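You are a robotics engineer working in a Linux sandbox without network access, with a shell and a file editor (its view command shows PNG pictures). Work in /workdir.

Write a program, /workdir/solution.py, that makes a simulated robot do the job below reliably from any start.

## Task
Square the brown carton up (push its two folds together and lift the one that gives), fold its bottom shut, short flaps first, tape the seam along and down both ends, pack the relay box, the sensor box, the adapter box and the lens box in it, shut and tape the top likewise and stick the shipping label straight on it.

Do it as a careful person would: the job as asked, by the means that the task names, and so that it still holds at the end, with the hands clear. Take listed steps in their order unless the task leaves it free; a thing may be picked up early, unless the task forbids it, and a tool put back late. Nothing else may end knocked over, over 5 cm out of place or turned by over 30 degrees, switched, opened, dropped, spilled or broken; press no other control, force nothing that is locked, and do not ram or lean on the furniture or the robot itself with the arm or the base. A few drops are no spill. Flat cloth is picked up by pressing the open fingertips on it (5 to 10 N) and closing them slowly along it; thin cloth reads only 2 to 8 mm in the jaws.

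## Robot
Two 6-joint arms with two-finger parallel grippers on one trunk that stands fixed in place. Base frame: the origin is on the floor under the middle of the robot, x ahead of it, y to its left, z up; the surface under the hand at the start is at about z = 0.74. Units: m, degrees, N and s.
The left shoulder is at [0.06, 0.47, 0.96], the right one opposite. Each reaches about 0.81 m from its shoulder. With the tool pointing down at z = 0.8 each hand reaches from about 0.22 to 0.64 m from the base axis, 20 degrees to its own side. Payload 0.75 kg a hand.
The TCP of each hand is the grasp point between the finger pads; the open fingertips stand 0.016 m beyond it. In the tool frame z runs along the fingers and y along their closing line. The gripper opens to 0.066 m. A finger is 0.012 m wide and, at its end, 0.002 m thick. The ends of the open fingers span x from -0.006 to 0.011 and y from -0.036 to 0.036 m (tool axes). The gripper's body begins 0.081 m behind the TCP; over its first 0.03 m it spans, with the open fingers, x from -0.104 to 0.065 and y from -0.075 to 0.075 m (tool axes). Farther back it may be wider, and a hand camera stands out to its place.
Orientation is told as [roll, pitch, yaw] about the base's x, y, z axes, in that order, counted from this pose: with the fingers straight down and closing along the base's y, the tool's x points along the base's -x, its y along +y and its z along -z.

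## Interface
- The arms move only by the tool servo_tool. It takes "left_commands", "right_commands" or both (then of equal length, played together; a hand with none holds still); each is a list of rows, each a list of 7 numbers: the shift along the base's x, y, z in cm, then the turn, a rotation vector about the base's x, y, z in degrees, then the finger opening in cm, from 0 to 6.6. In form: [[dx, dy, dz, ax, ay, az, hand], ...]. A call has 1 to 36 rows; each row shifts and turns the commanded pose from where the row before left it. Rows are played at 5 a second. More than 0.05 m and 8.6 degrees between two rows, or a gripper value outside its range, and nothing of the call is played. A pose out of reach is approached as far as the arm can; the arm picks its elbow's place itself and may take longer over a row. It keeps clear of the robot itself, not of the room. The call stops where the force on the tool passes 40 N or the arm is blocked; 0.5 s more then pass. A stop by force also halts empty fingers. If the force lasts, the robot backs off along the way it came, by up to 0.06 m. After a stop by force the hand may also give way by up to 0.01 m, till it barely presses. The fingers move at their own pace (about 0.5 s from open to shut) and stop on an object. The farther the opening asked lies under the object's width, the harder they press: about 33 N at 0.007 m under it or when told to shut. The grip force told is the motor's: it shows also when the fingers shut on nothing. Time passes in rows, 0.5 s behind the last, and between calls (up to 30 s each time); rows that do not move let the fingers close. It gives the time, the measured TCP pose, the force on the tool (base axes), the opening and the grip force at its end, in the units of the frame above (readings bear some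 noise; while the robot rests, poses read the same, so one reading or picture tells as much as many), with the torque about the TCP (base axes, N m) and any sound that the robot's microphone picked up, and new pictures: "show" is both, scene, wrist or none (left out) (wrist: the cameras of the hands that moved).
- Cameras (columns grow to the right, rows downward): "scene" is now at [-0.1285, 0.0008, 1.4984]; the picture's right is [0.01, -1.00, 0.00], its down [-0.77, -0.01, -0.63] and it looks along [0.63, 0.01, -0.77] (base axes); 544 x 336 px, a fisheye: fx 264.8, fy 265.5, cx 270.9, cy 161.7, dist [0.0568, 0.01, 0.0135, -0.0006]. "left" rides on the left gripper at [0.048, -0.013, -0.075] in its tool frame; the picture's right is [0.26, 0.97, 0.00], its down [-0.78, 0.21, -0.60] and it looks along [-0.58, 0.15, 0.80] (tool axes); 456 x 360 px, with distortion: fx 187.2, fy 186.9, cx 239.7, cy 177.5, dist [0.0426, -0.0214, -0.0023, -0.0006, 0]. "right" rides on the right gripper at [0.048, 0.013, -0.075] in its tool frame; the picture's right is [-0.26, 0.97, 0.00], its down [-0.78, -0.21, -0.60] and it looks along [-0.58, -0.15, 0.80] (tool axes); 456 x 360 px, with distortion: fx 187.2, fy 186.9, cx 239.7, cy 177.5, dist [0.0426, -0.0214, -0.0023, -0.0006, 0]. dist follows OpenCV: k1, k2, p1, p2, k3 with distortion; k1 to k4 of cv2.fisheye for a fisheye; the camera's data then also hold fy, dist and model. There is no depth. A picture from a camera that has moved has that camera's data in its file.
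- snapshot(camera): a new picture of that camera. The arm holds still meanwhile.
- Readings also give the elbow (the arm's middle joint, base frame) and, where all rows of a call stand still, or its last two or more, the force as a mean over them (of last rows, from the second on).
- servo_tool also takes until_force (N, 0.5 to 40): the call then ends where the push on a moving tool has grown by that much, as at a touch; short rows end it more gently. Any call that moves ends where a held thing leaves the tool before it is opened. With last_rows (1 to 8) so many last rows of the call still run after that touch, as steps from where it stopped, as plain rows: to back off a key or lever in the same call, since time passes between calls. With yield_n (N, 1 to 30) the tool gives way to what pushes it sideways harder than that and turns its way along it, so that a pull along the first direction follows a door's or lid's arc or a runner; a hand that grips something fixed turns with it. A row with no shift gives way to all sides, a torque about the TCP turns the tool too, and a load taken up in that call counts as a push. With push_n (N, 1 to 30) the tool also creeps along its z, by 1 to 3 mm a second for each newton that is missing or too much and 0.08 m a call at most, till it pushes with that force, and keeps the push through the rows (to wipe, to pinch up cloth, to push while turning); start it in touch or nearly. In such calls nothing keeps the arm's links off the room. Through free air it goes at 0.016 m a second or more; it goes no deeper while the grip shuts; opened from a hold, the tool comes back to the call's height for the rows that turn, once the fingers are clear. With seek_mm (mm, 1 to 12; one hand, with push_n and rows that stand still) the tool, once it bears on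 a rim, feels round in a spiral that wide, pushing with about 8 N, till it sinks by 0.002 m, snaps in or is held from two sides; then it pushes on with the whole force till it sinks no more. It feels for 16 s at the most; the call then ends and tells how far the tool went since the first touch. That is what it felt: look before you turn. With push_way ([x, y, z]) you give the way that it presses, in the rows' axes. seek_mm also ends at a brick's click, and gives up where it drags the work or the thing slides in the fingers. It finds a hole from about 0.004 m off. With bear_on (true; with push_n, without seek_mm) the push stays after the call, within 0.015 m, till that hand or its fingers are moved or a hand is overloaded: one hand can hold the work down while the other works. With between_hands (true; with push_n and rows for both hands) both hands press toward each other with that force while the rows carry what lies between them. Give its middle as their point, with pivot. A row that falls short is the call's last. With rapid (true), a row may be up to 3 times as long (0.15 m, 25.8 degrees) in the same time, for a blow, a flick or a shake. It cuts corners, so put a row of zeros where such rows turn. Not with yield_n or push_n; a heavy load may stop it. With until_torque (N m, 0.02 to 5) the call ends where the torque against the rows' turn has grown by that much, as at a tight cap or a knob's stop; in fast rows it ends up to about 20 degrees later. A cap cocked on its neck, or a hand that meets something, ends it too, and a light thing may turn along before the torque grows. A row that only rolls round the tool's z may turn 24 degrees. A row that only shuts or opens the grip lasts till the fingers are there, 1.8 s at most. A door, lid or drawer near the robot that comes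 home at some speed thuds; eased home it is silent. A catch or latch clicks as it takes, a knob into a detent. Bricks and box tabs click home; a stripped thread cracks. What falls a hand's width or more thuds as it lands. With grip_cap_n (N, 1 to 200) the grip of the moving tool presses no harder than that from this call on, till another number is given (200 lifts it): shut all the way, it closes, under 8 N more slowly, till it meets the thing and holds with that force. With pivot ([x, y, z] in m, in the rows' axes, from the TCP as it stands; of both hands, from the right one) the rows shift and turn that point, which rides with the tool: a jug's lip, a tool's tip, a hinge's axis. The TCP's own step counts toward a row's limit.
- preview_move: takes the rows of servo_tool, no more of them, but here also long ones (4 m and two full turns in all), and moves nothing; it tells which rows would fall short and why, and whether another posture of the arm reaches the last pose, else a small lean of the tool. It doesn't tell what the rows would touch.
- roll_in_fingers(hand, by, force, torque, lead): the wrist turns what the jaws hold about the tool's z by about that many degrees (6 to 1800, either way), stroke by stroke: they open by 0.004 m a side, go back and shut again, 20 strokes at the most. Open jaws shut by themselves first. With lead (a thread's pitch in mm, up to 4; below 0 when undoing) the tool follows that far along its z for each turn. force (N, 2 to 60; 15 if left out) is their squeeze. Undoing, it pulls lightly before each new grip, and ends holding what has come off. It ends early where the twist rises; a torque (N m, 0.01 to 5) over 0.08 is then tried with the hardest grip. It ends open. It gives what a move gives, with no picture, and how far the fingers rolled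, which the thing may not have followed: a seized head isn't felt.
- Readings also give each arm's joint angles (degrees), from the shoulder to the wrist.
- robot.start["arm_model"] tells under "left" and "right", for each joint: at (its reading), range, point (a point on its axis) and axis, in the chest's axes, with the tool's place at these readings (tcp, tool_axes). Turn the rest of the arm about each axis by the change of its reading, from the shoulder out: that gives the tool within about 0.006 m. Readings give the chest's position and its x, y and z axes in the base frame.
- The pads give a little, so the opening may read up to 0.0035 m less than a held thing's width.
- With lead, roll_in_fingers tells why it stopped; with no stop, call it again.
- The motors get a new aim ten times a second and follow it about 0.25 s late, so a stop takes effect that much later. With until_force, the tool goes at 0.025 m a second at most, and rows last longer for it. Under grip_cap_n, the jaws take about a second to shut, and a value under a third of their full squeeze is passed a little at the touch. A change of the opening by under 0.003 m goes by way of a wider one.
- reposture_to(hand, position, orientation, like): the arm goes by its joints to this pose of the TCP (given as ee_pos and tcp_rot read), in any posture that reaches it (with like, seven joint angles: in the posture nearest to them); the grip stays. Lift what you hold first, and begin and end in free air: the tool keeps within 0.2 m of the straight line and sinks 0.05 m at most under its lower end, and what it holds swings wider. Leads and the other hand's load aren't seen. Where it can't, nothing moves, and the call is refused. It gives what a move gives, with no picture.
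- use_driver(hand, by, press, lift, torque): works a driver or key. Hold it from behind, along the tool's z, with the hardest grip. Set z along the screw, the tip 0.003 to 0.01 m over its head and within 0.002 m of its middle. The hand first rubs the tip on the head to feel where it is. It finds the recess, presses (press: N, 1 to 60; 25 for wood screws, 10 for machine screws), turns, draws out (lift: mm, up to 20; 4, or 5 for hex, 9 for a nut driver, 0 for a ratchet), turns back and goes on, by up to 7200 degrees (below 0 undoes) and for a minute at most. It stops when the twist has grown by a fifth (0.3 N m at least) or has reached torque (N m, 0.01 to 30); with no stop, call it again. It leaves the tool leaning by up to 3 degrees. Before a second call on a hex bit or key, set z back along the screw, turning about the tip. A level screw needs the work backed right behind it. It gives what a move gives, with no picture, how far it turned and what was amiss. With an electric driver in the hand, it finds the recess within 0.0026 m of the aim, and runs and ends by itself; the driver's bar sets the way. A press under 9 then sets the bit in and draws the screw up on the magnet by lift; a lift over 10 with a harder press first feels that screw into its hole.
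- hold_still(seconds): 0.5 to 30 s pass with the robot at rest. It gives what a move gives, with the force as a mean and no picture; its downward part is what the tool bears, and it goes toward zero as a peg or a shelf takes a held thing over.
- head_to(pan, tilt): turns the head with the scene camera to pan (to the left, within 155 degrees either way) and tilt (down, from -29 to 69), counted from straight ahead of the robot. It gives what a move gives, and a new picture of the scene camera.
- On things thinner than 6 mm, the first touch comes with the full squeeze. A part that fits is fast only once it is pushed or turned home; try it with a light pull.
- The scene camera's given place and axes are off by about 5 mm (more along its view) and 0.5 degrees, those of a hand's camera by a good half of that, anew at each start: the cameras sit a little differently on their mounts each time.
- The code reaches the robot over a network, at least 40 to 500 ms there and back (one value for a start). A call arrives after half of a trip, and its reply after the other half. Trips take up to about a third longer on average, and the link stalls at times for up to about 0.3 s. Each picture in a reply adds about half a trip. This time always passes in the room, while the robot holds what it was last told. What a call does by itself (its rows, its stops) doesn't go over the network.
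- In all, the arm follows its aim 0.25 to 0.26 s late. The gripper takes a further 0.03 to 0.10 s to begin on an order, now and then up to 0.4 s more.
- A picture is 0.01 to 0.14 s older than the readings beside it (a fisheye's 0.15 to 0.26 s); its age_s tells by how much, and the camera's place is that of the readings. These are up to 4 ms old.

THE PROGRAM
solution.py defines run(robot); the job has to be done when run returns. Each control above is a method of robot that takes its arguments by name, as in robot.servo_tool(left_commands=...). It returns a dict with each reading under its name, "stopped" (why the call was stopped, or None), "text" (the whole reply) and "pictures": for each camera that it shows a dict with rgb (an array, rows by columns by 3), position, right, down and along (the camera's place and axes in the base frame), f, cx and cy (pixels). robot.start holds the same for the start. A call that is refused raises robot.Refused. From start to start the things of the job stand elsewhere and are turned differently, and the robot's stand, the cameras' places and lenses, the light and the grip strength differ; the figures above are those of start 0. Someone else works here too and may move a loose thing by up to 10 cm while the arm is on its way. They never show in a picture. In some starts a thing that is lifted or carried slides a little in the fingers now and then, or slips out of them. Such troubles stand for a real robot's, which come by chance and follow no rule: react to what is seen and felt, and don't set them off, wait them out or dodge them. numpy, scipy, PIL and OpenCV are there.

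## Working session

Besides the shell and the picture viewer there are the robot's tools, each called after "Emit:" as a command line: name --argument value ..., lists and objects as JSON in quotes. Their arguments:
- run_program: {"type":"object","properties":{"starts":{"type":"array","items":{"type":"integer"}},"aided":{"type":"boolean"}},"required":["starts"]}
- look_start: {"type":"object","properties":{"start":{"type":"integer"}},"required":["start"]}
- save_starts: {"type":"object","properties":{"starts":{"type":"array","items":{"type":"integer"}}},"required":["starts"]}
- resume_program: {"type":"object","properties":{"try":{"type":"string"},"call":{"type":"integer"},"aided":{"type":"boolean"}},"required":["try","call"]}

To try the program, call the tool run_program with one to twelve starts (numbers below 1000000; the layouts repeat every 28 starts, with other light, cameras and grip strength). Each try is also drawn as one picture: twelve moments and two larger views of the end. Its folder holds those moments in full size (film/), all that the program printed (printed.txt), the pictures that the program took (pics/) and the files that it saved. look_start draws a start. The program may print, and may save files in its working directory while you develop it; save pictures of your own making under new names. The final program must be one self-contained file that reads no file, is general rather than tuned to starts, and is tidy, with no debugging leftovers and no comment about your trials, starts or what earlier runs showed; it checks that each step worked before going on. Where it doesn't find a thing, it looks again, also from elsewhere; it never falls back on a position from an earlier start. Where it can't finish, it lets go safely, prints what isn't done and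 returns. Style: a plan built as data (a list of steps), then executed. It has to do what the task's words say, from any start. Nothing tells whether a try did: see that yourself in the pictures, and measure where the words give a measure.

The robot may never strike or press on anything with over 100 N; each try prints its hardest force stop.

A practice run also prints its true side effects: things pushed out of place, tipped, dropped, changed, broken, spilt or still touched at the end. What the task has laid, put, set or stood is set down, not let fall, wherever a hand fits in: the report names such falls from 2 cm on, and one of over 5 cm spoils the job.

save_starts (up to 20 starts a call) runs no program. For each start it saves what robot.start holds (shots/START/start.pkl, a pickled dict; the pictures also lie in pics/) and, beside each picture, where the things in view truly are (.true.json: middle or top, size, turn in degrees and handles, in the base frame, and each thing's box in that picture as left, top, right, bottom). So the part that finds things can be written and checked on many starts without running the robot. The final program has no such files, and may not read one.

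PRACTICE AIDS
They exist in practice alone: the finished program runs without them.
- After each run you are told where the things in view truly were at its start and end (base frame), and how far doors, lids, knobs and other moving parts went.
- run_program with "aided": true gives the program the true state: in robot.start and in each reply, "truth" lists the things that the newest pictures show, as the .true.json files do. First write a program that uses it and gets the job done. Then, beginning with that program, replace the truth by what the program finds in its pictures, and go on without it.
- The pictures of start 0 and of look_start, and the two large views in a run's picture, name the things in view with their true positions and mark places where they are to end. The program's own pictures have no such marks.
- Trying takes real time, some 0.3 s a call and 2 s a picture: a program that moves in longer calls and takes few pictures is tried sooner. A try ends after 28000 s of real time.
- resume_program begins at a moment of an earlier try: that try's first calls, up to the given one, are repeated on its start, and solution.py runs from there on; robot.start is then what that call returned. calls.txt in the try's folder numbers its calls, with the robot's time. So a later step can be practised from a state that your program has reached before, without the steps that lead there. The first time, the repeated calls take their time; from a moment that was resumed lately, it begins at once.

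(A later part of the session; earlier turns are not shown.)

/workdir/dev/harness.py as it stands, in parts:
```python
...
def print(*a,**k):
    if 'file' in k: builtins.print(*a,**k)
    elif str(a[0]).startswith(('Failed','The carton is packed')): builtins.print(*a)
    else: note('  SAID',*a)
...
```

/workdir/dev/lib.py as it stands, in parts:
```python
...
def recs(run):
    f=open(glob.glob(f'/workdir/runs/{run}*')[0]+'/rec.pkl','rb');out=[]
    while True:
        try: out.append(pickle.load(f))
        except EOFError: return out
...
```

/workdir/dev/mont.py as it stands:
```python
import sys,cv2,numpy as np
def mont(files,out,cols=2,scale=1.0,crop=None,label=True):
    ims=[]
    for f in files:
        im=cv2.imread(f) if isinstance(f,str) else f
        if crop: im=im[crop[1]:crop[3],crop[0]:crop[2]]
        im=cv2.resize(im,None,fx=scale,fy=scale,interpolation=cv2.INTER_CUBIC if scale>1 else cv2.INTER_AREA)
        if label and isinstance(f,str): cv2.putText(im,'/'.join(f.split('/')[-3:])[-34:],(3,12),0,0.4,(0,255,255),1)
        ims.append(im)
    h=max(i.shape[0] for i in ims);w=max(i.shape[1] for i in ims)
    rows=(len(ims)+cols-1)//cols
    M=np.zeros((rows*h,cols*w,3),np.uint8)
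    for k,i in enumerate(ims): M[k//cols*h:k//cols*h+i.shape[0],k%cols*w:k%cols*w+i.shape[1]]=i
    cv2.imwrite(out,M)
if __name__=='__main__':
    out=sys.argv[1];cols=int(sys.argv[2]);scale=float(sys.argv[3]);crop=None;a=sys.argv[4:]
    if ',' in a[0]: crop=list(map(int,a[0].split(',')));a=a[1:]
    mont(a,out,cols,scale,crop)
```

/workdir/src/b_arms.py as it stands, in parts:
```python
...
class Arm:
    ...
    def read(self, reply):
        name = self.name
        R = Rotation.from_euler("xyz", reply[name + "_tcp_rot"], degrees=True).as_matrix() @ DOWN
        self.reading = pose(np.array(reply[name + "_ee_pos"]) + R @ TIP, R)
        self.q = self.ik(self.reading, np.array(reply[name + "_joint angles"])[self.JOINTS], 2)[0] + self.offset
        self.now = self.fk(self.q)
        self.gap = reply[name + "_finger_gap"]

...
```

```bash
cd /workdir && cat src/f_carton.py src/g_tape.py
```

```text
# ---------------------------------------------------------------- squaring and turning the carton

def fingertips(T, hand, y, z, lean):
    """The pose in which a hand, leaning outward, has the inner edge of its fingertips at a point beside T."""
    out = Y * SIDE[hand]
    return T @ pose([0, y, z], axes(-Z * cos(lean) - out * sin(lean), x=out)) @ pose([0.0085, 0, 0])


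def hover_over_flat(job, T, y):
    for hand in HANDS:
        job.travel(hand, fingertips(T, hand, y * SIDE[hand], 0.08, 20), grip=0.028)


def squaring_cost(job, places):
    """How ill each place suits the flat carton: it should be near, with room for itself and the fingers at its folds."""
    points = [(x, y * HALF_FLAT, 0.005) for x in np.linspace(-0.125, 0.125, 13) for y in (-1, 1)]
    points += [(x, y, 0.005) for y in np.linspace(-HALF_FLAT, HALF_FLAT, 13) for x in (-0.126, 0.126)]
    for hand, lean in (("left", 14), ("right", 32)):
        T = fingertips(np.eye(4), hand, SIDE[hand] * (HALF_FLAT + 0.006), 0.017 * sin(lean), lean)
        points += list(at(T, finger_corners(0.028)))
    spots = np.array([at(T, points) for T in places])
    gaps = np.min([thing.distance(spots) for thing in job.things if thing is not job.carton], 0).min(1)
    x, y, yaw = np.array([(*T[:2, 3], yaw_of(T)) for T in places]).T
    return 10 * np.maximum(0, 0.008 - gaps) + 0.7 * abs(x - 0.385) + 0.5 * abs(y + 0.05) + 0.002 * abs(yaw)


def slide_flat(job):
    """Slides the flat carton under the fingertips of both hands to where there is room at its folds."""
    def touch(T, up, force=0, **more):
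        return leg(left=fingertips(T, "left", 0.1, 0.014 + up, 20), right=fingertips(T, "right", -0.1, 0.016 + up, 20),
                   left_push=-force * Z, right_push=-force * Z, **more)

    places = [level(*place) for place in itertools.product(np.arange(0.345, 0.42, 0.01), np.arange(-0.16, 0, 0.004),
                                                           range(-12, 13, 4))]
    costs = squaring_cost(job, places)
    goal = aim = places[np.argmin(costs)]
    for _ in range(3):
        if squaring_cost(job, [job.carton.T])[0] < costs.min() + 0.025:
            return
        start = job.approach(job.carton, lambda T: hover_over_flat(job, T, 0.1))
        job.go(touch(start, 0.012), touch(start, 0, 3, rows=3),
               *[touch(between(start, aim, s), 0, 3, step=0.01) for s in (0.25, 0.5, 0.75, 1)],
               touch(aim, 0, rows=2), touch(aim, 0.06))
        short = goal[:3, 3] - job.find(job.carton)[:3, 3]
        aim = shifted(goal, np.clip(short, -0.004, 0.004))
    expect(near(job.carton.T, goal, 0.02, 8), "the flat carton does not slide")


def at_folds(T, angle, leans, force=0, gap=0.0, up=0.0, slid=0.0, radius=WIDTH, step=0.008, rows=1):
    """A leg that takes the fingertips to the two folds of the carton, opened by an angle and slid to the right.

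    While the carton is flat they rest on the table, so the lean of a hand sets the height at which it meets its fold.
    """
    left, right = (0.017 * sin(lean) - 0.001 + up for lean in leans)
    if angle > 2:
        right = CARD + radius * sin(angle)
    if leans[1] < 25:
        right = max(right, 0.0095)
    down = 2 * Z * (force > 0)
    return leg(step, rows, left=fingertips(T, "left", HALF_FLAT + gap - slid, left, leans[0]),
               right=fingertips(T, "right", HALF_FLAT - LENGTH - slid - radius * cos(angle) - gap, right, leans[1]),
               left_push=-force * T[:3, 1] - down * (angle < 25),
               right_push=force * T[:3, 1] - down * (angle <= 2 and leans[1] >= 25))


def opening_seen(job, T, angle):
    """How far the carton has opened, where the right fold was lifted as for this angle."""
    view, counts = job.look("scene"), {}
    for opening, lifted in ((2, 0), (2, 1), (angle / 2, 1), (angle, 1)):
        tilt = lifted * (angle - opening) * WIDTH / (LENGTH + WIDTH)
        frame = pose(HALF_FLAT * Y, rot(X, -tilt)) @ pose(-HALF_FLAT * Y)
        counts[opening, lifted] = locate(view, flat_carton(opening, frame), T, 0.012, 3).count
    note("opening", counts, truth("c left wall", "now"))  #D
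    return max(counts, key=counts.get)[0]


def open_flat(job, lean, force):
    """Pushes the two folds together and lifts the right one. Gives the carton's pose if it gave, else lowers it again."""
    slide_flat(job)
    T, leans = job.approach(job.carton, lambda T: hover_over_flat(job, T, HALF_FLAT)), (12, lean)
    try:
        job.go(at_folds(T, 2, leans, gap=0.006, up=0.03, step=0.03), at_folds(T, 2, leans, gap=0.006, step=0.01),
               at_folds(T, 2, leans, gap=0.003, rows=2), at_folds(T, 2, leans, force, rows=4))
        grips(job, T)  #D
        job.go(at_folds(T, 6, leans, force, step=0.004), at_folds(T, 11, leans, force, radius=0.149, step=0.004),
               at_folds(T, 22, (12, min(lean, 24)), force - 2, radius=0.149))
        grips(job, T)  #D
        if opening_seen(job, T, 22) > 10:
            return T
        job.go(at_folds(T, 3, leans, force / 2))
    except Trouble as trouble:
        print(f"The folds could not be pushed together: {trouble}.")
    job.go(at_folds(T, 2, leans, gap=0.005, up=0.002, rows=2), at_folds(T, 2, leans, gap=0.005, up=0.07, step=0.03))
    job.find(job.carton)
    return None


def square_up(job):
    """Opens the flat carton and swings its walls past upright, so that they stay square."""
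    for lean, force in ((31, 14), (15, 14), (29, 15), (34, 13), (18, 12), (32, 11), (12, 16)):
        T = open_flat(job, lean, force)
        if T is not None:
            break
    expect(T is not None, "the fold does not give")

    def fold(angle, radius):
        return fingertips(T, "right", HALF_FLAT - LENGTH - 0.08 - radius * cos(angle), CARD + radius * sin(angle), 10)

    for angle, leans, force, slid, radius in (
            (31, (14, 20), 8, 0, 0.148), (40, (18, 20), 5, 0.01, 0.148), (50, (24, 18), 3, 0.03, 0.148),
            (60, (30, 15), 2, 0.055, 0.149), (70, (37, 12), 2, 0.08, 0.149), (80, (44, 10), 2, 0.08, 0.148),
            (83, (45, 10), 1, 0.08, 0.14)):
        job.insist(at_folds(T, angle, leans, force, up=0.003 * (slid > 0), slid=slid, radius=radius))
        grips(job, T)  #D
    left = job.left.goal
    job.go(leg(left=shifted(left, T[:3, :3] @ [0, 0.06, 0.06])), leg(left=shifted(left, T[:3, :3] @ [0, 0.13, 0.2])))
    job.look("scene"); note("  83:", flaps_now())  #D
    for angles in ((90, 100, 110), (120, 130, 134)):
        job.insist(*[leg(0.008, right=fold(angle, 0.142)) for angle in angles])
    job.wait(10)
    job.go(*[leg(0.015, right=fold(angle, 0.146)) for angle in (130, 120, 110, 100, 90)], leg(right=fold(90, 0.2)))
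    job.carton.T = T @ pose([0, -0.005, 0])
    job.carton.become(ON_SIDE, STRAIGHT, STRAIGHT)
    job.find(job.carton)


def turn_over(job, angle, goal, hold, closing, tilts, lifts):
    """Squeezes the carton between both hands at its short walls, turns it away from the robot and sets it down.

    The hands hold at a point of its tube's axis, their fingers closing along the given line.
    They tilt against the turn, so that the wrists can follow.
    """
    carton = job.carton
    corners = np.vstack([body.corners for body in carton_shape(np.eye(4), carton.lower, carton.upper)])

    def hands(start, s, lift, gap):
        T = between(start, goal, s) @ pose(R=rot(Y, angle * s) @ carton.stance[:3, :3])
        T[2, 3] += TABLE + lift - at(T, corners)[:, 2].min()
        tilt, aims = np.interp(s, [0, 1], tilts), {}
        for hand, side in SIDE.items():
            R = axes(rot(closing, tilt * side) @ (-side * Y), y=closing * side)
            edge = 0.006 * R[:, 0] * np.sign(R[1, 0] * side) * min(1, abs(tilt) / 5)
            aims[hand] = T @ pose(hold + side * (HALF_LENGTH + max(gap, -0.001)) * Y + edge, R)
            aims[hand + "_push"] = -side * T[:3, 1] * (8 if gap < 0 else 0)
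        return aims

    def hover(T):
        for hand, grip in (("left", 0.045), ("right", 0)):
            job.travel(hand, shifted(hands(T, 0, 0, 0.03)[hand], 0.08 * Z), grip=grip)

    T = job.approach(carton, hover)
    job.go(leg(**hands(T, 0, 0, 0.025)), leg(0.01, **hands(T, 0, 0, 0.003)), leg(rows=4, **hands(T, 0, 0, -1)))
    shares = np.linspace(0, 1, angle // 10 + 1)
    job.go(*[leg(0.015 if s == 0 else 0.03, **hands(T, s, np.interp(s, [0, 0.5, 1], lifts), -1)) for s in shares])
    job.go(leg(0.015, **hands(T, 1, 0.008, -1)), leg(0.005, **hands(T, 1, -0.001, -1)),
           leg(rows=3, **hands(T, 1, -0.001, 0.004)), leg(**hands(T, 1, 0.01, 0.035)), leg(**hands(T, 1, 0.12, 0.05)))
    carton.T = goal


def stand_bottom_up(job):
    turn_over(job, 90, level(0.36, -0.05, 10), -0.015 * Z, Z, (30, 0), (0.015, 0.015, 0.015))
    job.carton.become(ON_FLAPS, STRAIGHT, STRAIGHT)
    job.find(job.carton)


def turn_upright(job):
    turn_over(job, 180, level(0.36, -0.02, 6), -0.028 * Z, X, (42, -42), (0.03, 0.08, 0.03))
    job.carton.become(UPRIGHT, SHUT, STRAIGHT)
    job.find(job.carton)


# ---------------------------------------------------------------- the flaps

def on_flap(hinge, angle, radius, off):
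    """A point off the outside of a flap that has turned inward by an angle about a hinge, given from the middle."""
    out = unit(hinge * np.array([1, 1, 0]))
    return hinge + radius * (Z * cos(angle) - out * sin(angle)) + off * (out * cos(angle) + Z * sin(angle))


def reached(job, within, *hands):
    return all(near(job.arms[hand].now, job.arms[hand].goal, within, 8) for hand in hands)


def spread_long_flaps(job):
    """Bends both long flaps outward, so that they leave room for a hand."""
    def hands(angle, off, up=0.0):
        return {hand: job.carton.hinges @ pose(on_flap(-side * WIDTH / 2 * X, angle, 0.052, off) + up * Z,
                                               axes([0, -0.55 * side, -0.83], x=-side * Y))
                for hand, side in SIDE.items()}

    def hover(_):
        for hand in HANDS:
            job.travel(hand, hands(0, -0.025, 0.08)[hand], grip=0)

    job.approach(job.carton, hover)
    job.go(leg(**hands(0, -0.025)), leg(0.008, **hands(0, -0.0055)),
           *[leg(**hands(angle, -0.0055)) for angle in np.linspace(0, -75, 9)[1:]])
    expect(reached(job, 0.025, *HANDS), "the long flaps do not bend outward")
    job.go(leg(**hands(-50, -0.0055)), leg(**hands(-25, -0.015)), leg(**hands(-20, -0.03)), leg(**hands(-20, -0.03, 0.08)))
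    job.carton.flaps(-26, 0)
    job.park(*HANDS)
    job.find(job.carton)


def fold_short_flaps(job, beyond):
    """Bends both short flaps in, well past level, and holds them so that they stay nearly shut."""
    def hands(angle, off=0.0055, up=0.0):
        lean = np.interp(angle, [0, 90, beyond], [25, 15, 3])
        return {hand: job.carton.hinges @ pose(on_flap(side * LENGTH / 2 * Y - CARD * Z, angle, 0.036, off) + up * Z,
                                               rot(X, -side * lean) @ DOWN) for hand, side in SIDE.items()}

    def hover(_):
        for hand in HANDS:
            job.travel(hand, hands(0, 0.035, 0.06)[hand], grip=0)

    job.approach(job.carton, hover)
    job.go(leg(**hands(0, 0.03)), leg(0.01, **hands(0, 0.008)), *[leg(**hands(a)) for a in range(10, 91, 10)],
           *[leg(**hands(angle, 0.004)) for angle in np.linspace(90, beyond, 7)[1:]])
    expect(reached(job, 0.02, *HANDS), "the short flaps do not bend in")
    job.wait(6)
    job.go(*[leg(**hands(angle)) for angle in (beyond - 20, 105, 90)], leg(**hands(90, 0.11)))
    job.carton.flaps(job.carton.upper[0], 76)


def steady(job, y=0.085):
    """The left hand sets one finger on each long flap and holds them, and the carton, down."""
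    T = job.carton.top @ pose([0, y, 0], rot(X, -42) @ rot(Z, -90) @ DOWN)
    job.go(leg(left=shifted(T, 0.05 * Z), left_grip=OPEN), leg(left=shifted(T, 0.01 * Z)),
           leg(rows=3, left=shifted(T, 0.004 * Z), left_push=-8 * Z))
    job.left.carry(job.carton)


def fold_long_flaps(job):
    """Shuts the long flaps over the short ones; the left hand ends holding them down.

    The right hand keeps the short flaps down while the left pinches the far flap and rolls it in.
    Then the right pushes the near flap shut, which takes the far one along.
    """
    carton, rest = job.carton, job.carton.upper[0]

    def pinch(angle, y=0.087):
        return carton.hinges @ pose([WIDTH / 2, y, 0], rot(Y, -angle)) @ pose([CARD / 2, 0, 0.052], axes(-Y, x=Z))

    def holder(z, x=-0.008):
        return carton.hinges @ pose([x, 0, z], DOWN)

    def pusher(angle, off=None, up=0.0, tilt=None):
        tilt = np.interp(angle, [-30, 0, 50, 90], [6, 27, 35, 28]) if tilt is None else tilt
        point = on_flap(-WIDTH / 2 * X, angle, 0.06 - 0.013 * angle / 90, off or 0.008 - 0.003 * angle / 90)
        return carton.hinges @ pose(point + [0, 0.035, up], rot(Y, -tilt)) @ pose(0.031 * X, rot(X, 35) @ rot(Z, 90) @ DOWN)

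    def hover(_):
        job.travel("left", shifted(pinch(rest, 0.17), 0.01 * Z), grip=0.05)
        job.travel("right", holder(0.11), grip=OPEN)

    job.approach(carton, hover)
    job.go(leg(left=pinch(rest, 0.15), right=holder(0.1)), leg(left=pinch(rest), right=holder(0.03)),
           leg(0.01, right=holder(-0.018)), leg(rows=4, left_grip=0))
    expect(0.001 < job.left.gap < 0.008, "the far flap is not between the fingers")
    job.go(*[leg(rows=2 if a == rest else 1, left=pinch(a), left_push=-4 * Z) for a in np.linspace(rest, 66, 11)])
    job.go(leg(0.01, right=holder(0)), leg(right=holder(0.05, -0.018)), leg(right=holder(0.1, -0.018), right_grip=0.06),
           leg(right=pusher(rest, 0.02, 0.05)), leg(right=pusher(rest, 0.02)), leg(0.01, right=pusher(rest)),
           *[leg(right=pusher(angle)) for angle in np.linspace(rest, 90, 12)[1:]])
    job.go(leg(rows=2, left_grip=0.012), leg(0.015, left=pinch(66, 0.14)), leg(right=pusher(90, tilt=0), right_push=-6 * Z))
    expect(reached(job, 0.018, "right"), "the long flaps do not shut")
    job.go(leg(left=shifted(job.left.goal, 0.04 * Z), left_grip=OPEN))
    steady(job)
    job.go(leg(right=shifted(job.right.goal, 0.08 * Z - 0.06 * Y)))
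    carton.flaps(*SHUT)
    job.park("right")
    job.find(carton)


# ---------------------------------------------------------------- the tape gun

GUN_WEIGHT = 2.8
GUN_BALLS = np.array([[-0.005, 0.005, 0, 0.028], [-0.045, 0.02, 0, 0.035], [-0.1055, 0.06, 0, 0.056], [-0.27, 0.033, 0, 0.025]])


def on_handle(pitch, x=-0.181, z=-0.016):
    """The pose of the right hand on the gun's handle."""
    return pose([x, 0.032, z], rot(Y, -pitch) @ rot(Z, 180) @ DOWN)


def on_its_nose(place, angle, **grip):
    """The same where the gun has been raised by an angle about its nose, pivoting between the fingertips."""
    return turned(place, at(place, [0.012, 0, -0.029]), place[:3, 1], angle) @ on_handle(5 + angle, **grip)


def hold_gun(job, grip, weight=GUN_WEIGHT):
    """Notes the pose of the hand on the gun."""
    job.gun_grip, gun = grip, inv(grip)
    balls = np.c_[at(gun, GUN_BALLS[:, :3]), GUN_BALLS[:, 3]]
    job.right.carry(job.gun, balls, weight, at(gun, [-0.11, 0.04, 0]), gun[:3, 3])


def check_gun(job):
    """Looks how the gun sits in the fingers."""
    expect(0.017 < job.right.gap < 0.028, "the tape gun is not in the fingers")
    view, spread = job.look("right"), [0.01, 0.0015, 0.006, 1.5, 4, 1.5, 0, 0]
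    usual = pose([-0.181, 0.033, -0.012], on_handle(51)[:3, :3])
    fits = [Fit([view], job.gun.shape, job.right.now @ inv(grip), spread, 30, None, grip[:3, 3])
            for grip in (usual, job.gun_grip)]
    best = max(fits, key=lambda fit: fit.count)
    held(job, best)  #D
    expect(best.quality > 0.4, "the tape gun does not sit in the fingers as it should")
    hold_gun(job, inv(best.T) @ job.right.now)


def take_gun(job):
    """Grips the handle and raises the gun on its nose, till the handle's end bears on the gripper."""
    if job.right.holds is job.gun:
        return
    job.find(job.gun)
    place = job.approach(job.gun, lambda T: job.travel("right", shifted(on_its_nose(T, 0), 0.08 * Z), grip=0.045))
    job.go(leg(right=shifted(on_its_nose(place, 0), 0.06 * Z)), leg(0.02, right=on_its_nose(place, 0)),
           leg(rows=4, right_grip=0))
    expect(0.017 < job.right.gap < 0.028, "the tape gun's handle was missed")
    job.gun_place = place if job.gun_place is None else job.gun_place
    hold_gun(job, on_handle(52), GUN_WEIGHT / 2)
    job.go(*[leg(right=on_its_nose(place, angle)) for angle in np.linspace(0, 52, 8)[1:]])
    hold_gun(job, on_handle(52))
    job.lift(0.1, "right")
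    check_gun(job)


def put_gun_back(job):
    if job.right.holds is not job.gun:
        return

    def raised(angle, up=0.0):
        return shifted(on_its_nose(job.gun_place, angle, x=job.gun_grip[0, 3] - 0.004, z=job.gun_grip[2, 3]), up * Z)

    job.travel("right", raised(47, 0.1))
    check_gun(job)
    job.go(leg(right=raised(47, 0.02)), leg(0.006, right=raised(47)))
    job.right.weight /= 2
    job.go(*[leg(right=raised(angle)) for angle in np.linspace(47, 0, 8)[1:]])
    job.right.carry()
    job.go(leg(rows=3, right_grip=0.045), leg(right=raised(0, 0.1)))
    job.gun.T = job.gun_place
    job.park("right")
    job.find(job.gun)


def gun_over(y, z, lean):
    """The gun with its roller at a point over the seam, its handle leaning back to the right."""
    return pose([0, y, z], rot(X, lean) @ np.column_stack([-Z, -Y, -X]))


def lay_strip(job):
    """Lays tape up the carton's right end and along the seam, and cuts it beyond the left end."""
    carton, wall = job.carton, -HALF_LENGTH - 0.012
    take_gun(job)

    def roller(y, z, lean, inward=0.0, down=0.0, brace=None, **more):
        top = carton.top
        if brace is not None:
            more.update(left_push=-brace * Z - 0.3 * inward * top[:3, 1])
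        return leg(right=top @ gun_over(y, z, lean) @ job.gun_grip, right_push=inward * top[:3, 1] - down * Z, **more)

    def hover(_):
        if job.left.holds is None:
            job.travel("left", carton.top @ pose([0, 0.085, 0.06], rot(X, -42) @ rot(Z, -90) @ DOWN), grip=OPEN)
        job.travel("right", carton.top @ gun_over(-0.19, 0.02, 40) @ job.gun_grip)

    job.approach(carton, hover)
    if job.left.holds is None:
        steady(job, 0.078)
    job.go(roller(-0.17, -0.02, 52), roller(-0.145, -0.038, 60))
    check_gun(job)
    job.go(roller(-0.135, -0.041, 60, brace=14), roller(wall, -0.041, 60, step=0.007))
    probe(job, "wall")  #D
    stuck = job.heard("rip")
    for force in (7, 9, 11):
        job.go(roller(wall, -0.041, 60, force, brace=14, rows=3))
        probe(job, "press")  #D
        stuck = stuck or job.heard("rip")
        if stuck:
            break
    expect(stuck, "the tape does not take on the carton's end")
    job.go(roller(wall, -0.041, 60, force + 1, rows=2), roller(wall, -0.002, 63, force + 1, step=0.005),
           roller(wall, 0.021, 57, force - 2, step=0.005), roller(-0.115, 0.029, 50, rows=2),
           roller(-0.108, 0.028, 3, brace=10, rows=3))
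    check_gun(job)
    job.go(roller(-0.102, 0.014, 0, rows=3), roller(-0.102, 0.013, 0, down=5.5, rows=3),
           roller(-0.03, 0.013, 0, down=5.5, step=0.012), roller(0, 0.013, 2, down=5.5, step=0.012))
    probe(job, "middle")  #D
    expect(job.heard("rip"), "no tape runs off along the seam")
    job.left.carry()
    job.go(leg(left=shifted(job.left.goal, 0.03 * Z + 0.02 * Y)),
           leg(left=carton.top @ pose([-0.03, 0.27, 0.02], axes([0.1, -0.6, -0.8], y=X))))
    job.go(roller(0.095, 0.013, 16, down=5, step=0.015), roller(0.11, 0.013, 20, down=1, step=0.008),
           roller(0.145, 0.013, 20, step=0.01))
    for y, z, lean in ((0.15, -0.016, 18), (0.149, -0.026, 17), (0.147, -0.03, 20), (0.145, -0.034, 26)):
        job.go(roller(y, z, lean, step=0.006))
        if job.heard("snap"):
            break
    expect(job.heard("snap"), "the tape is not cut")
    job.go(roller(0.165, 0, 18), roller(0.16, 0.05, 25), roller(-0.16, 0.06, 20))
    job.find(carton)
    tape_seen(job)  #D


def spin(job, place):
    """Turns the carton a quarter round to the left, with a finger at one corner and the gun's side at the other."""
    carton = job.carton
    quarters = round((yaw_of(carton.T) - 12) / 90)
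    half = (HALF_LENGTH, HALF_WIDTH) if quarters else (HALF_WIDTH, HALF_LENGTH)
    frame, goal = pose(R=rot(Z, -90 * quarters)), level(*place, 102, carton.top[2, 3])
    take_gun(job)

    def hands(s, gap, z=-0.03):
        T = between(carton.top @ frame, goal, s)
        finger = rot(X, 25 * s - 35) @ rot(Y, 8 + 17 * s) @ axes(-Z, x=X)
        gun = rot(Z, -52 - 26 * s) @ gun_over(0, 0, 10)[:3, :3]
        return {"left": T @ pose([half[0] + gap, half[1] - 0.028, z], finger) @ pose([0.0085, 0, 0]),
                "right": T @ pose([-half[0] - 0.012 - gap, 0.028 - half[1], z], gun) @ pose([0, 0, 0.029]) @ job.gun_grip}

    def hover(_):
        job.travel("left", hands(0, 0.02, 0.05)["left"], grip=0)
        job.travel("right", hands(0, 0.02, 0.05)["right"])

    hover(None)
    check_gun(job)
    job.go(leg(**hands(0, 0.02)), leg(0.008, **hands(0, 0.003)), *[leg(**hands(s, 0)) for s in np.linspace(0, 1, 19)[1:]],
           leg(0.01, **hands(1, 0.02)), leg(**hands(1, 0.02, 0.05)))
    carton.T = level(*place, 12 if quarters else 102)
    job.travel("left", pose([0.36, 0.17, carton.top[2, 3] + 0.08], rot(X, -30) @ rot(Z, -90) @ DOWN))
    job.find(carton)
    expect(abs(wrap(yaw_of(carton.T) - (12 if quarters else 102))) < 25, "the carton did not turn")
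```

```bash
cd /workdir && cat src/h_pack.py src/i_label.py src/k_plan.py; cat dev/harness.py dev/make.sh dev/s.sh dev/l.sh dev/ed.py; cat dev/dry.py dev/room.py dev/lib.py
```

```text
# ---------------------------------------------------------------- packing

# Each box's row in the carton (near or far) and its place along the row.
SLOTS = {"relay": (-1, -0.04), "sensor": (1, -0.044), "adapter": (1, 0.052), "lens": (-1, 0.054)}


def within_reach(arm, T, limit=0.59):
    """The pose, leant toward the shoulder as far as it takes for the arm to reach it."""
    axis = np.cross(Z, arm.shoulder - T[:3, 3])
    leant = [turned(T, T[:3, 3], axis, lean) for lean in range(0, 60, 2)]
    return next((U for U in leant if arm.stretch(U) < limit), leant[-1])


def on_box(name):
    """The pose of the left hand on a box."""
    return pose([0.006 * (SLOTS[name][1] > 0), 0, BOXES[name][2] - 0.014], rot(Y, 9) @ DOWN)


def in_slot(job, name):
    """The pose of that hand when the box rests in its slot, leaning toward the middle so that the fingers have room."""
    (row, y), width = SLOTS[name], BOXES[name][1]
    box = turned(level(row * (0.01 + width / 2), y, -90 * np.sign(y), 0), np.array([row * 0.01, 0, 0]), Y, -row * 13)
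    return job.carton.T @ pose([0, 0, 2 * CARD]) @ box @ on_box(name)


def grasp_for(job, name):
    """The pose in which to take a box up where it stands; none if it is out of reach or hemmed in."""
    arm, box, found = job.left, job.boxes[name], []
    roll = arm.posture(in_slot(job, name))[0][5]
    for turn in (0, 180):
        T = box.T @ pose(R=rot(Z, turn)) @ on_box(name)
        q, miss = arm.posture(T)
        arm.grip = OPEN
        balls = arm.balls(q)
        gap = min((thing.distance(balls[:, :3]) - balls[:, 3]).min() for thing in job.things if thing is not box)
        if miss < 0.001 and abs(q[5]) < 168 and arm.stretch(T) < 0.595 and gap > 0.002:
            found.append((abs(q[5] - roll), turn, T))
    return min(found)[2] if found else None


def draw_near(job, name):
    """Draws a box that cannot be taken up where it stands, under the fingertips, to a place that is free and near."""
    arm, box = job.left, job.boxes[name]
    height, others = BOXES[name][2], [thing for thing in job.things if thing is not box]

    def cost(spot):
        way = np.linspace(box.T[:3, 3], spot, 12)[2:] + 0.02 * Z
        gaps = np.min([thing.distance(way) for thing in others], 0)
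        return 20 * max(0, 0.05 - gaps.min()) + 20 * max(0, 0.075 - gaps[-1]) + spot[0]

    def touch(T, roll, up):
        return within_reach(arm, T @ pose([0, 0, height + up], rot(Z, roll) @ DOWN))

    def room(roll):
        found = [arm.posture(touch(T, roll, 0.02)) for T in (box.T, goal)]
        if any(miss > 0.002 for _, miss in found) or abs(found[0][0][5] - found[1][0][5]) > 150:
            return -1
        return min(job.clearance("left", q) for q, _ in found)

    def hover(T):
        job.travel("left", touch(T, max((0, 90, 180, 270), key=room), 0.07), grip=0.028)

    spot = min(job.spots, key=cost)
    goal = pose(spot, rot(Z, yaw_of(box.T) - wrap(yaw_of(box.T), 180)))
    arm.grip = 0.028
    start = job.approach(box, hover, "scene", "left")
    roll = max((0, 90, 180, 270), key=room)
    job.go(leg(left=touch(start, roll, 0.015)), leg(rows=3, left=touch(start, roll, 0.002), left_push=-3.5 * Z),
           *[leg(0.015, left=touch(between(start, goal, s), roll, 0.002), left_push=-3.5 * Z) for s in np.linspace(0, 1, 9)[1:]],
           leg(rows=2, left=touch(goal, roll, 0.004)), leg(left=touch(goal, roll, 0.08)))
    box.T = goal
    job.find(box, "scene", "left")


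def bring_in_reach(job, name):
    job.find(job.boxes[name])
    for _ in range(3):
        if grasp_for(job, name) is not None:
            return
        draw_near(job, name)
    expect(grasp_for(job, name) is not None, f"the {name} box cannot be brought within reach")


def clear_the_way(job, name):
    """Draws a box near at once, so that it is not in the way of another."""
    job.find(job.boxes[name])
    draw_near(job, name)


def pack(job, name):
    """Takes a box up with the left hand and sets it down in its slot."""
    arm, box, (length, width, height, colour) = job.left, job.boxes[name], BOXES[name]

    def hover(_):
        if grasp_for(job, name) is None:
            bring_in_reach(job, name)
        job.travel("left", within_reach(arm, shifted(grasp_for(job, name), 0.09 * Z)), grip=OPEN)

    job.find(box)
    job.approach(box, hover, "scene", "left")
    T = grasp_for(job, name)
    expect(T is not None and near(arm.goal, T, 0.15, 60), f"the {name} box is out of reach")
    job.go(leg(left=within_reach(arm, shifted(T, 0.045 * Z), 0.603)), leg(0.015, left=T), leg(rows=4, left_grip=width - 0.012))
    expect(abs(arm.gap - width) < 0.006, f"the {name} box was missed")
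    arm.carry(box, [[x * length / 4, 0, 0, width / 2 + 0.005] for x in (-1, 1)])
    job.spots.append(box.T[:3, 3])
    job.go(leg(left=within_reach(arm, shifted(T, 0.05 * Z), 0.603)), leg(left=within_reach(arm, shifted(T, 0.2 * Z))))
    job.find(job.carton)

    def above(up, inward, limit=0.6):
        return within_reach(arm, shifted(in_slot(job, name), up * Z - SLOTS[name][0] * inward * job.carton.T[:3, 0]), limit)

    job.approach(job.carton, lambda _: job.travel("left", above(0.2, 0.012, 0.59)))
    expect(abs(arm.gap - width) < 0.006, f"the {name} box has slipped out")
    job.go(leg(left=above(0.1, 0.008)), leg(left=above(0.035, 0.002, 1)), leg(0.008, left=above(0.001, 0, 1)))
    expect(reached(job, 0.012, "left"), f"the {name} box does not go down in its slot")
    job.go(leg(rows=3, left_grip=width + 0.006), leg(0.015, left=above(0.035, 0.002, 1)), leg(left=above(0.1, 0.008)),
           leg(left=above(0.2, 0.012, 0.59)))
    arm.carry()
    job.things.remove(box)
    packed(job, name)  #D


# ---------------------------------------------------------------- the label

def push_left(job, y):
    """Pushes the carton to the left, so that the right hand can come at its top nearly level."""
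    def pusher(along, z):
        return job.carton.top @ pose([0, along - HALF_LENGTH, z], rot(X, 50) @ rot(Z, 90) @ DOWN)

    job.park("left")
    job.approach(job.carton, lambda _: job.travel("right", pusher(-0.04, 0.02), grip=OPEN))
    by = max(0, y - job.carton.T[1, 3])
    job.go(leg(right=pusher(-0.02, -0.05)), leg(0.015, right=pusher(by, -0.05)), leg(right=pusher(by - 0.04, -0.03)),
           leg(right=pusher(by - 0.06, 0.08)))
    job.carton.T = job.carton.T @ pose(by * Y)
    expect(job.find(job.carton)[1, 3] > y - 0.03, "the carton does not slide")


def on_label(T, depth, pitch, up=0.0):
    """The pose of the right hand that pinches the label's end this deep."""
    return T @ pose([depth - LABEL / 2, 0, up], rot(Y, pitch) @ rot(Z, 20) @ axes(X, x=-Y))


def take_label(job):
    job.find(job.label)
    T = job.approach(job.label, lambda T: job.travel("right", on_label(T, -0.06, 25, 0.07), -1, 0.03))
    job.go(leg(right=on_label(T, -0.02, 15)), leg(0.01, right=on_label(T, 0.012, 15, -0.002)), leg(rows=4, right_grip=0),
           leg(0.005, right=on_label(T, 0.01, 10, 0.02)), leg(0.015, right=on_label(T, 0, 10, 0.1)))
    job.right.carry(Thing("label", [], T, 0, 0))


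def stick_label(job):
    """Lays the label along the seam, its free end first, and presses it on piece by piece."""
    carton, twist = job.carton, 0.0

    def place():
        return carton.top @ level(-0.03, -0.02, 90, 0.002)

    def held(up, pitch):
        T = on_label(place(), LABEL - np.sqrt(0.102 ** 2 - 0.9 * min(up, 0.07) ** 2), pitch, up)
        return turned(T, T[:3, 3], Z, -twist)

    def presser(x, up):
        return place() @ pose([x, 0, up], axes([-0.5, 0, -0.86], x=Z))

    def tap(x):
        return [leg(left=presser(x, 0.014)), leg(0.008, left=presser(x, 0.002)), leg(rows=3, left=presser(x, 0), left_push=-8 * Z)]

    def hover(_):
        job.travel("right", held(0.1, 12), -1)
        job.travel("left", presser(0.09, 0.07), grip=0.04)

    job.find(carton)
    job.approach(carton, hover)
    job.go(leg(right=held(0.072, 12)))
    guess = pose(job.right.now[:3, 3], place()[:3, :3] @ rot(Y, 30)) @ pose([LABEL / 2 - 0.012, 0, 0])
    fit = Fit([job.look("scene")], label_shape(), guess, [0.008, 0.008, 0.004, 3, 6, 8, 0, 0], 6, "card")
    fit = Fit([job.look("scene"), job.look("left")], label_shape(), fit.T, [0.008, 0.008, 0.004, 3, 6, 6, 0, 0], 12, "card")
    expect(fit.quality > 0.4, "the label is not in the fingers")
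    twist = wrap(yaw_of(fit.T @ pose(R=rot(Z, -90))) - yaw_of(carton.T))
    note("label", show(fit.T), round(fit.quality, 2), "twist", round(twist, 1), truth("shipping label", "centre"), truth("shipping label", "yaw"))  #D
    job.go(leg(right=held(0.072, 12), rows=2), leg(0.008, right=held(0.045, 12)), leg(0.005, right=held(0.025, 17)),
           leg(0.005, right=held(0.006, 22)))
    job.go(*tap(0.04), leg(left=presser(0.04, 0.014)), *tap(-0.005))
    job.go(leg(rows=3, right=shifted(job.right.goal, 0.003 * Z), right_grip=0.008))
    job.right.carry()
    job.go(leg(0.005, right=shifted(job.right.goal, -0.03 * place()[:3, 0])))
    job.go(leg(right=shifted(job.right.goal, 0.03 * Z - 0.05 * place()[:3, 0])), leg(left=presser(-0.005, 0.014)),
           *tap(-0.04), leg(left=presser(-0.04, 0.014)), leg(left=presser(0.05, 0.09)))
    job.park("left")
    job.find(carton)
    fit = locate(job.look("scene"), label_shape(), place(), 0.03, 15, behind="card")
    note("label on", show(inv(place()) @ fit.T), round(fit.quality, 2))  #D
    expect(fit.quality > 0.6 and abs(yaw_of(inv(place()) @ fit.T)) < 6, "the label does not lie straight on the carton")


# ---------------------------------------------------------------- the job

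def finish(job):
    job.lift(0.08, *HANDS)


PLAN = [
    ("calibrate the arms and cameras", calibrate),
    ("find the things", find_all),
    ("square the carton up", square_up),
    ("stand it bottom up", stand_bottom_up),
    ("fold the short bottom flaps", fold_short_flaps, 150),
    ("fold the long bottom flaps", fold_long_flaps),
    ("tape the bottom seam from one end", lay_strip),
    ("turn the carton a quarter round", spin, (0.36, -0.01)),
    ("turn it another quarter", spin, (0.375, -0.05)),
    ("tape the bottom seam from the other end", lay_strip),
    ("put the tape gun down", put_gun_back),
    ("turn the carton upright", turn_upright),
    ("spread the long top flaps", spread_long_flaps),
    ("pack the relay box", pack, "relay"),
    ("pack the sensor box", pack, "sensor"),
    ("draw the lens box near", clear_the_way, "lens"),
    ("pack the adapter box", pack, "adapter"),
    ("pack the lens box", pack, "lens"),
    ("fold the short top flaps", fold_short_flaps, 135),
    ("fold the long top flaps", fold_long_flaps),
    ("tape the top seam from one end", lay_strip),
    ("turn the carton a quarter round", spin, (0.36, -0.01)),
    ("turn it another quarter", spin, (0.375, -0.05)),
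    ("tape the top seam from the other end", lay_strip),
    ("put the tape gun back", put_gun_back),
    ("make room for the label", push_left, 0.07),
    ("take the label", take_label),
    ("stick the label on", stick_label),
    ("clear the hands", finish),
]


def back_off(job):
    """Draws the hands back from what they touch; only the one that holds the flaps shut stays."""
    for hand, arm in job.arms.items():
        if arm.holds is not job.carton:
            if arm.holds is None and arm.gap > arm.grip + 0.002:
                job.insist(leg(rows=3, **{hand + "_grip": min(OPEN, arm.gap + 0.01)}))
            back = shifted(arm.now, 0.01 * Z - 0.025 * arm.now[:3, 2])
            job.insist(leg(0.015, **{hand: back}), leg(**{hand: shifted(back, 0.06 * Z)}))


def attempt(job, step, *arguments):
    """Carries a step out, three times at the most, and tells whether it worked."""
    for _ in range(3):
        try:
            step(job, *arguments)
            return True
        except Trouble as trouble:
            note("TROUBLE", trouble)  #D
            print(f"Trouble: {trouble}.")
        try:
            back_off(job)
        except Trouble:
            break
    return False


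def run(robot):
    job = Job(robot)
    for number, (words, step, *arguments) in enumerate(PLAN):
        begin(words)  #D
        if not attempt(job, step, *arguments):
            print("Failed:", words); return  #D
            print("Not done: " + "; ".join(entry[0] for entry in PLAN[number:]) + ".")
            return
    print("The carton is packed, taped and labelled.")

import json,pickle,time
np.set_printoptions(precision=4,suppress=True,linewidth=220)
_log=[];_said=set();REC=[]
def note(*a,once=0):
    n=REC[0].n if REC else 0
    if once:
        if (a[:2],n) in _said: return
        _said.add((a[:2],n))
    if not _log: _log.append(open('log.txt','w'))
    print(f'#{n}',*a,file=_log[0],flush=True)
def show(T): return '(%.1f %.1f %.1f y%.1f)'%(*(T[:3,3]*1000),yaw_of(T))
STD=('stops so far','taken','clock','left_','right_','chest','head pan','left joints','right joints','truth')
class Rec:
    def __init__(s,robot):
        s._r=robot;s.Refused=robot.Refused;s._f=open('rec.pkl','wb');s.start=robot.start;s.n=0;s.truth={};s.clock=0;REC.append(s)
        pickle.dump(dict(s.start),s._f)
    def __getattr__(s,name):
        def call(**kw):
            r=dict(getattr(s._r,name)(**kw));s.n+=1;s.clock=r.get('clock',s.clock)
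            if name=='snapshot': s.truth={t['name'].replace('brown carton','c').strip():t for t in r.get('truth',[])}
            x=[l[:150] for l in r['text'].split('\n') if l and not l.startswith(STD) and l!='heard: rip']
            if x: note('  !',x)
            pickle.dump((name,kw,r),s._f);s._f.flush();return r
        return call
def truth(n,k): return REC[0].truth.get(n,{}).get(k) if REC else None
def begin(words): note('==',words,'t=%.0f'%REC[0].clock,time.strftime('%X'))
def flaps_now(): return ' '.join(f"{''.join(w[0] for w in n.split()[1:3])}:{t['now']:.0f}" for n,t in sorted(REC[0].truth.items()) if 'now' in t and n.startswith('c '))
def seen(thing,fit):
    T=REC[0].truth;e=''
    if thing.name=='carton':
        t=T.get('c inside')
        if t and thing.stance is not None: e='err '+str(np.round((fit.T[:2,3]-t['top'][:2]-(thing.stance is ON_SIDE)*.045*fit.T[:2,0])*1000))+' %.0f'%wrap(yaw_of(fit.T)-t['yaw'],90)
        e+=' '+flaps_now()
    else:
        t=T.get({'tape gun':'red tape gun','label':'shipping label'}.get(thing.name,thing.name))
        if t: e='err '+str(np.round((at(fit.T,[-.1415,.0495,0] if thing.name=='tape gun' else [0,0,0])[:2]-t['centre'][:2])*1000))+' %.0f'%wrap(yaw_of(fit.T)-t['yaw'],90)
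    note('  see',thing.name,show(fit.T),'q%.2f n%d'%(fit.quality,fit.count),e)
def held(job,fit):
    K=inv(fit.T)@job.right.now;t=REC[0].truth.get('red tape gun')
    note('  held',(K[:3,3]*1000).round(),'g%.0f tw%.1f'%(np.degrees(np.arctan2(K[0,2],K[0,0])),np.degrees(np.arcsin(K[0,1]))),'q%.2f'%fit.quality,'gap%.1f'%(job.right.gap*1000),t and ((at(fit.T,[-.1415,.0495,0])-t['centre'])*1000).round())
def probe(job,tag):
    e=at(inv(job.carton.top)@job.right.now,job.right.contact);note('  ',tag,(e*1000).round(),job.sounds)
def grips(job,T): note('  grips',*[str((at(inv(T)@a.now,[-.0085,0,0])*1000).round(1))+'F%.0f'%np.linalg.norm(job.readings[h+'_wrist_force']) for h,a in job.arms.items()])
def tape_seen(job): pass
def packed(job,name): pass
import builtins
def print(*a,**k):
    if 'file' in k: builtins.print(*a,**k)
    elif str(a[0]).startswith(('Failed','The carton is packed')): builtins.print(*a)
    else: note('  SAID',*a)
_run=run
def run(robot): _run(Rec(robot));note('END t=%.0f'%REC[0].clock,time.strftime('%X'))
cd /workdir
if [ "$1" = final ]; then cat src/*.py | grep -v '#D$' > solution.py; else cat src/*.py dev/harness.py "$@" > solution.py; fi
python3 -m py_compile solution.py
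# s.sh RUN: summary of all starts
for d in /workdir/runs/$1_*; do echo "--- $d"; awk '/ == /{h=$0;next} /TROUBLE|MOVED|SAID|look again|IK|resync|END|stopped|thud|out of reach|slip/{if(h)print h;h="";print}' $d/log.txt | sed 's/ (the readings are.*//; s/the force on the tool passed its limit/F/' | cut -c1-150; done
# l.sh RUN START [from pattern]: log of a run
sed -n "/${3:-== square}/,\$p" /workdir/runs/$1_start$2/log.txt | grep -v ' route .* 0\.0[0-9]* \[' | sed 's/ (the readings are.*//; s/the force on the tool passed its limit/F/' | cut -c1-${W:-150}
def sub(f,a,b,n=1):
    f='/workdir/'+f;s=open(f).read();assert a in s,(f,a);open(f,'w').write(s.replace(a,b) if n==0 else s.replace(a,b,n))
def cut(f,a,b,new):
    """replaces from the start of a up to the start of b"""
    f='/workdir/'+f;s=open(f).read();i=s.index(a);j=s.index(b,i+1) if b else len(s);open(f,'w').write(s[:i]+new+s[j:])
"""dry run of solution.py with a perfect robot and no vision"""
import os,sys,pickle,json,numpy as np
os.makedirs('/tmp/dry',exist_ok=True);os.chdir('/tmp/dry')
G={};exec(compile(open('/workdir/solution.py').read(),'/workdir/solution.py','exec'),G);globals().update(G)
ST=(sys.argv[1:] or [22])[0]
NOISE=float((sys.argv[2:] or [0])[0]);RNG=np.random.default_rng(int(ST));RIG=[];_i=Rig.__init__
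def init(s,r): RIG.append(s);_i(s,r)
Rig.__init__=init
TR={}
for c in('scene','left','right'):
    for t in json.load(open(f'/workdir/shots/{ST}/pics/000_{c}.true.json'))['things']: TR.setdefault(t['name'],t)
def find(s,thing,*c):
    if thing not in s.things:
        t=TR.get({'tape gun':'red tape gun','label':'shipping label','carton':'brown carton'}.get(thing.name,thing.name))
        if t:
            T=level(*t['centre'][:2],t['yaw']+90*(thing.name in('label','carton')),thing.T[2,3])
            thing.T=T@pose({'carton':[0,-.075,0],'tape gun':[.1415,-.0495,0]}.get(thing.name,[0,0,0]))
        s.things.append(thing)
    elif thing.name=='carton' and thing.stance is None and len(s.things)>1: pl=[level(x,y,0) for x in(.36,.385) for y in np.arange(-.16,0,.004)];thing.T=pl[np.argmin(squaring_cost(s,pl))]
    elif thing.name=='carton' and NOISE: thing.T=thing.T@level(*RNG.uniform(-1,1,3)*[.012,.012,5]*NOISE,0)
    return thing.T
Job.find=find;Job.approach=lambda s,t,h,*c:(h(t.T),t.T)[1]
G['adjust']=lambda *a:1
G['expect']=lambda ok,w: ok or ('reach' in w and note('EXPECT',w))
G['check_gun']=lambda job:0;G['opening_seen']=lambda j,T,a:a
class FF:
    def __init__(s,v,sh,T,*a,**k): s.T=T;s.quality=1;s.count=1
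G['Fit']=G['locate']=FF
Rig.heard=lambda s,w:True
class Fake:
    Refused=KeyError
    def __init__(s): s.start=pickle.load(open('/workdir/shots/%s/start.pkl'%ST,'rb'));s.t=0
    def __getattr__(s,name):
        def call(**kw):
            s.t+=.8+.2*len(kw.get('left_commands') or kw.get('right_commands') or [])+kw.get('seconds',0)
            r=dict(stopped=None,text='',pictures=s.start['pictures'],clock=s.t)
            for h,A in RIG[0].arms.items():
                q=A.aim-A.offset;T=A.fk(q)@pose(-TIP)
                r[h+'_ee_pos']=T[:3,3];r[h+'_tcp_rot']=Rotation.from_matrix(T[:3,:3]@DOWN).as_euler('xyz',degrees=True);r[h+'_joint angles']=np.insert(q,2,0);r[h+'_finger_gap']=A.grip
            return r
        return call
Rig.look=lambda s,c:None
try: G['run'](Fake())
finally: print(''.join(l for l in open('log.txt') if not any(k in l for k in(' wall ',' press ',' middle ','grips'))))
exec(open('/workdir/dev/lib.py').read())
def job_of(ST):
    class F: start=pickle.load(open(f'/workdir/shots/{ST}/start.pkl','rb'))
    job=Job(F);TR={}
    for c in('scene','left','right'):
        for t in json.load(open(f'/workdir/shots/{ST}/pics/000_{c}.true.json'))['things']: TR.setdefault(t['name'],t)
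    for thing in(job.carton,job.gun,job.label,*job.boxes.values()):
        t=TR.get({'tape gun':'red tape gun','label':'shipping label','carton':'brown carton'}.get(thing.name,thing.name))
        if t:
            T=level(*t['centre'][:2],t['yaw']+90*(thing.name in('label','carton')),thing.T[2,3])
            thing.T=T@pose({'carton':[0,-.075,0],'tape gun':[.1415,-.0495,0]}.get(thing.name,[0,0,0]));job.things.append(thing)
        else: print('no',thing.name,end=' ')
    return job
import json,pickle,glob,sys,time,os
def note(*a,**k): print(*a)
for f in sorted(glob.glob('/workdir/src/*.py')): exec(compile(open(f).read(),f,'exec'))
sys.path.insert(0,'/workdir/dev')
from mont import mont
np.set_printoptions(precision=4,suppress=True,linewidth=200)
def loadv(f,white=None):
    c=json.load(open(f[:-4]+'.json')); c['rgb']=cv2.imread(f)[:,:,::-1].copy(); v=View(c); v.balance(v.table_colour() if white is None else white); return v
def canvas(v,s=2): return cv2.resize(v.rgb[:,:,::-1].astype(np.uint8),None,fx=s,fy=s,interpolation=cv2.INTER_CUBIC)
def dots(im,uv,col,s=2,r=1):
    for p in np.reshape(uv,(-1,2)):
        if np.abs(p).max()<5000: cv2.circle(im,(int((p[0]+.5)*s*8-4),int((p[1]+.5)*s*8-4)),int(r*8),col,-1,cv2.LINE_AA,3)
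def draw(im,fit,s=2,k=0,r=1):
    rim,e=fit.rims[k],fit.edges[k];uv=rim.pixels(fit.full)[0];ok=np.zeros(len(uv),bool);ok[e[0]]=np.abs(rim.misses(e,fit.full)-fit.x[8])<.8
    dots(im,uv[ok],(0,255,0),s,r);dots(im,uv[~ok],(255,0,255),s,r)
def recs(run):
    f=open(glob.glob(f'/workdir/runs/{run}*')[0]+'/rec.pkl','rb');out=[]
    while True:
        try: out.append(pickle.load(f))
        except EOFError: return out
def show(T): return '(%.1f %.1f %.1f y%.1f)'%(*(T[:3,3]*1000),yaw_of(T))
class Player:
    """a rig that only reads what a run recorded"""
    Refused=KeyError
    def __init__(s,run): s.R=recs(run);s.start=s.R[0];s.k=0
    def snapshot(s,camera): return s.R[s.k][2]
def shots_of(run,upto=None):
    P=Player(run);rig=Rig(P);out=[]
    for k in range(1,upto or len(P.R)):
        P.k=k;n,kw,r=P.R[k]
        if n=='snapshot':
            c=kw['camera'];v=rig.look(c);out.append((c,rig.arms[c].q if c in HANDS else None,v))
        else: rig.take(r)
    return rig,out,P
def rig22(run):
    """rig for old runs on start 22 with the calibration of 041"""
    if not os.path.exists('/tmp/c22.pkl'):
        rig,S,P=shots_of('041_start22');adjust(rig,S[:-1],locate(S[0][2],flat_carton(),level(.4,-.05,0),.16,45).T)
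        pickle.dump((rig.mounts,{h:a.offset for h,a in rig.arms.items()},rig.whites),open('/tmp/c22.pkl','wb'))
    m,o,w=pickle.load(open('/tmp/c22.pkl','rb'));P=Player(run);rig=Rig(P);rig.mounts=m;rig.whites=w
    for h in HANDS: rig.arms[h].offset=o[h]
    return rig,P
def view_at(rig,P,k):
    for j in range(max(1,k-6),k): rig.readings.update(P.R[j][2])
    P.k=k;return rig.look(P.R[k][1]['camera'])
def truth_at(P,k): return {t['name'].replace('brown carton','c').strip():t for t in P.R[k][2].get('truth',[])}
```

```bash
cd /workdir && grep -h "out of reach" runs/04[4-6]*/log.txt | head -8; python3 - <<'E'
exec(open('/workdir/dev/lib.py').read())
for run in('045_start22','045_start9'):
    R=recs(run)
    for k,x in enumerate(R[1:],1):
        t=[l for l in x[2]['text'].split('\n') if 'out of reach' in l]
        if t: print(run,k,len(x[1].get('left_commands') or x[1].get('right_commands')),t)
E
W=140 sh dev/l.sh 045 9 "== fold the short top" | head -60; nproc
```

```text
#148   ! ['left hand out of reach, approached as far as the arm can: row 29 (row 29: the arm is stretched; short by 0.005 m and 3.0 degrees)']
#271   ! ['right hand out of reach, approached as far as the arm can: row 24 (row 24: joint 4 at its end (1 is at the shoulder); short by 0.022 m and 8.0 degrees']
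#273   ! ['right hand out of reach, approached as far as the arm can: row 2 (row 2: joint 4 at its end (1 is at the shoulder); short by 0.008 m and 1.0 degrees)']
#282   ! ['right hand out of reach, approached as far as the arm can: row 24 (row 24: joint 4 at its end (1 is at the shoulder); short by 0.022 m and 7.0 degrees']
#284   ! ['right hand out of reach, approached as far as the arm can: row 2 (row 2: joint 4 at its end (1 is at the shoulder); short by 0.007 m and 1.0 degrees)']
#293   ! ["right hand out of reach, approached as far as the arm can: row 23 (row 23: the arm can't take that pose from this posture; short by 0.017 m and 5.0 de"]
#295   ! ['right hand out of reach, approached as far as the arm can: row 2 (row 2: joint 4 at its end (1 is at the shoulder); short by 0.008 m and 1.0 degrees)']
#90   ! ["left hand out of reach, approached as far as the arm can: row 1 (row 1: the arm can't take that pose from this posture; short by 0.0 m and 3.0 degrees"]
045_start22 90 12 ["left hand out of reach, approached as far as the arm can: row 1 (row 1: the arm can't take that pose from this posture; short by 0.0 m and 3.0 degrees)"]
045_start22 92 8 ["right hand out of reach, approached as far as the arm can: row 5 (row 5: the arm can't take that pose from this posture; short by 0.008 m and 4.0 degrees)"]
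#239 == fold the short top flaps t=587 16:40:46
#242   see carton (369.2 -22.3 740.0 y7.9) q0.81 n153 err [ 1. -3.] -1 bt:-30 bw:88 ft:-31 lt:-0 lw:92 rb:90 rt:-0 rw:92
#245 == fold the long top flaps t=608 16:41:30
#248   see carton (369.2 -22.4 740.0 y7.8) q0.91 n133 err [ 0. -2.] -1 bb:90 bt:-30 bw:88 fb:90 ft:-31 lt:75 lw:92 rt:72 rw:92
#251   ! ['stopped in row 6 (right hand): F at 40 N
#251 TROUBLE a move was stopped (stopped in row 6 (right hand): F at 40 N)
#251   SAID Trouble: a move was stopped (stopped in row 6 (right hand): F at 40 N).
#256 resync left [0.016 2.25 ] [ 16.  35. 116. 113.  77.  52.] [ 15.  37. 115. 111.  80.  51.]
#259   see carton (363.0 -11.9 740.0 y10.1) q0.65 n105 err [ 0. -3.] -1 bb:90 bt:20 bw:88 fb:90 ft:-31 lt:88 lw:92 rt:76 rw:92
#260 TROUBLE the far flap is not between the fingers
#260   SAID Trouble: the far flap is not between the fingers.
#264 resync right [0.01  1.159] [57. 43. 40.  0. 96. 46.] [57. 43. 42.  0. 95. 47.]
#266   see carton (362.7 -11.9 740.0 y10.2) q0.71 n104 err [-0. -3.] -1 bb:90 bt:22 bw:88 fb:90 ft:-31 lt:88 lw:92 rt:76 rw:92
#267 TROUBLE the far flap is not between the fingers
#267   SAID Trouble: the far flap is not between the fingers.
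#269 END t=660 16:43:13
2
```

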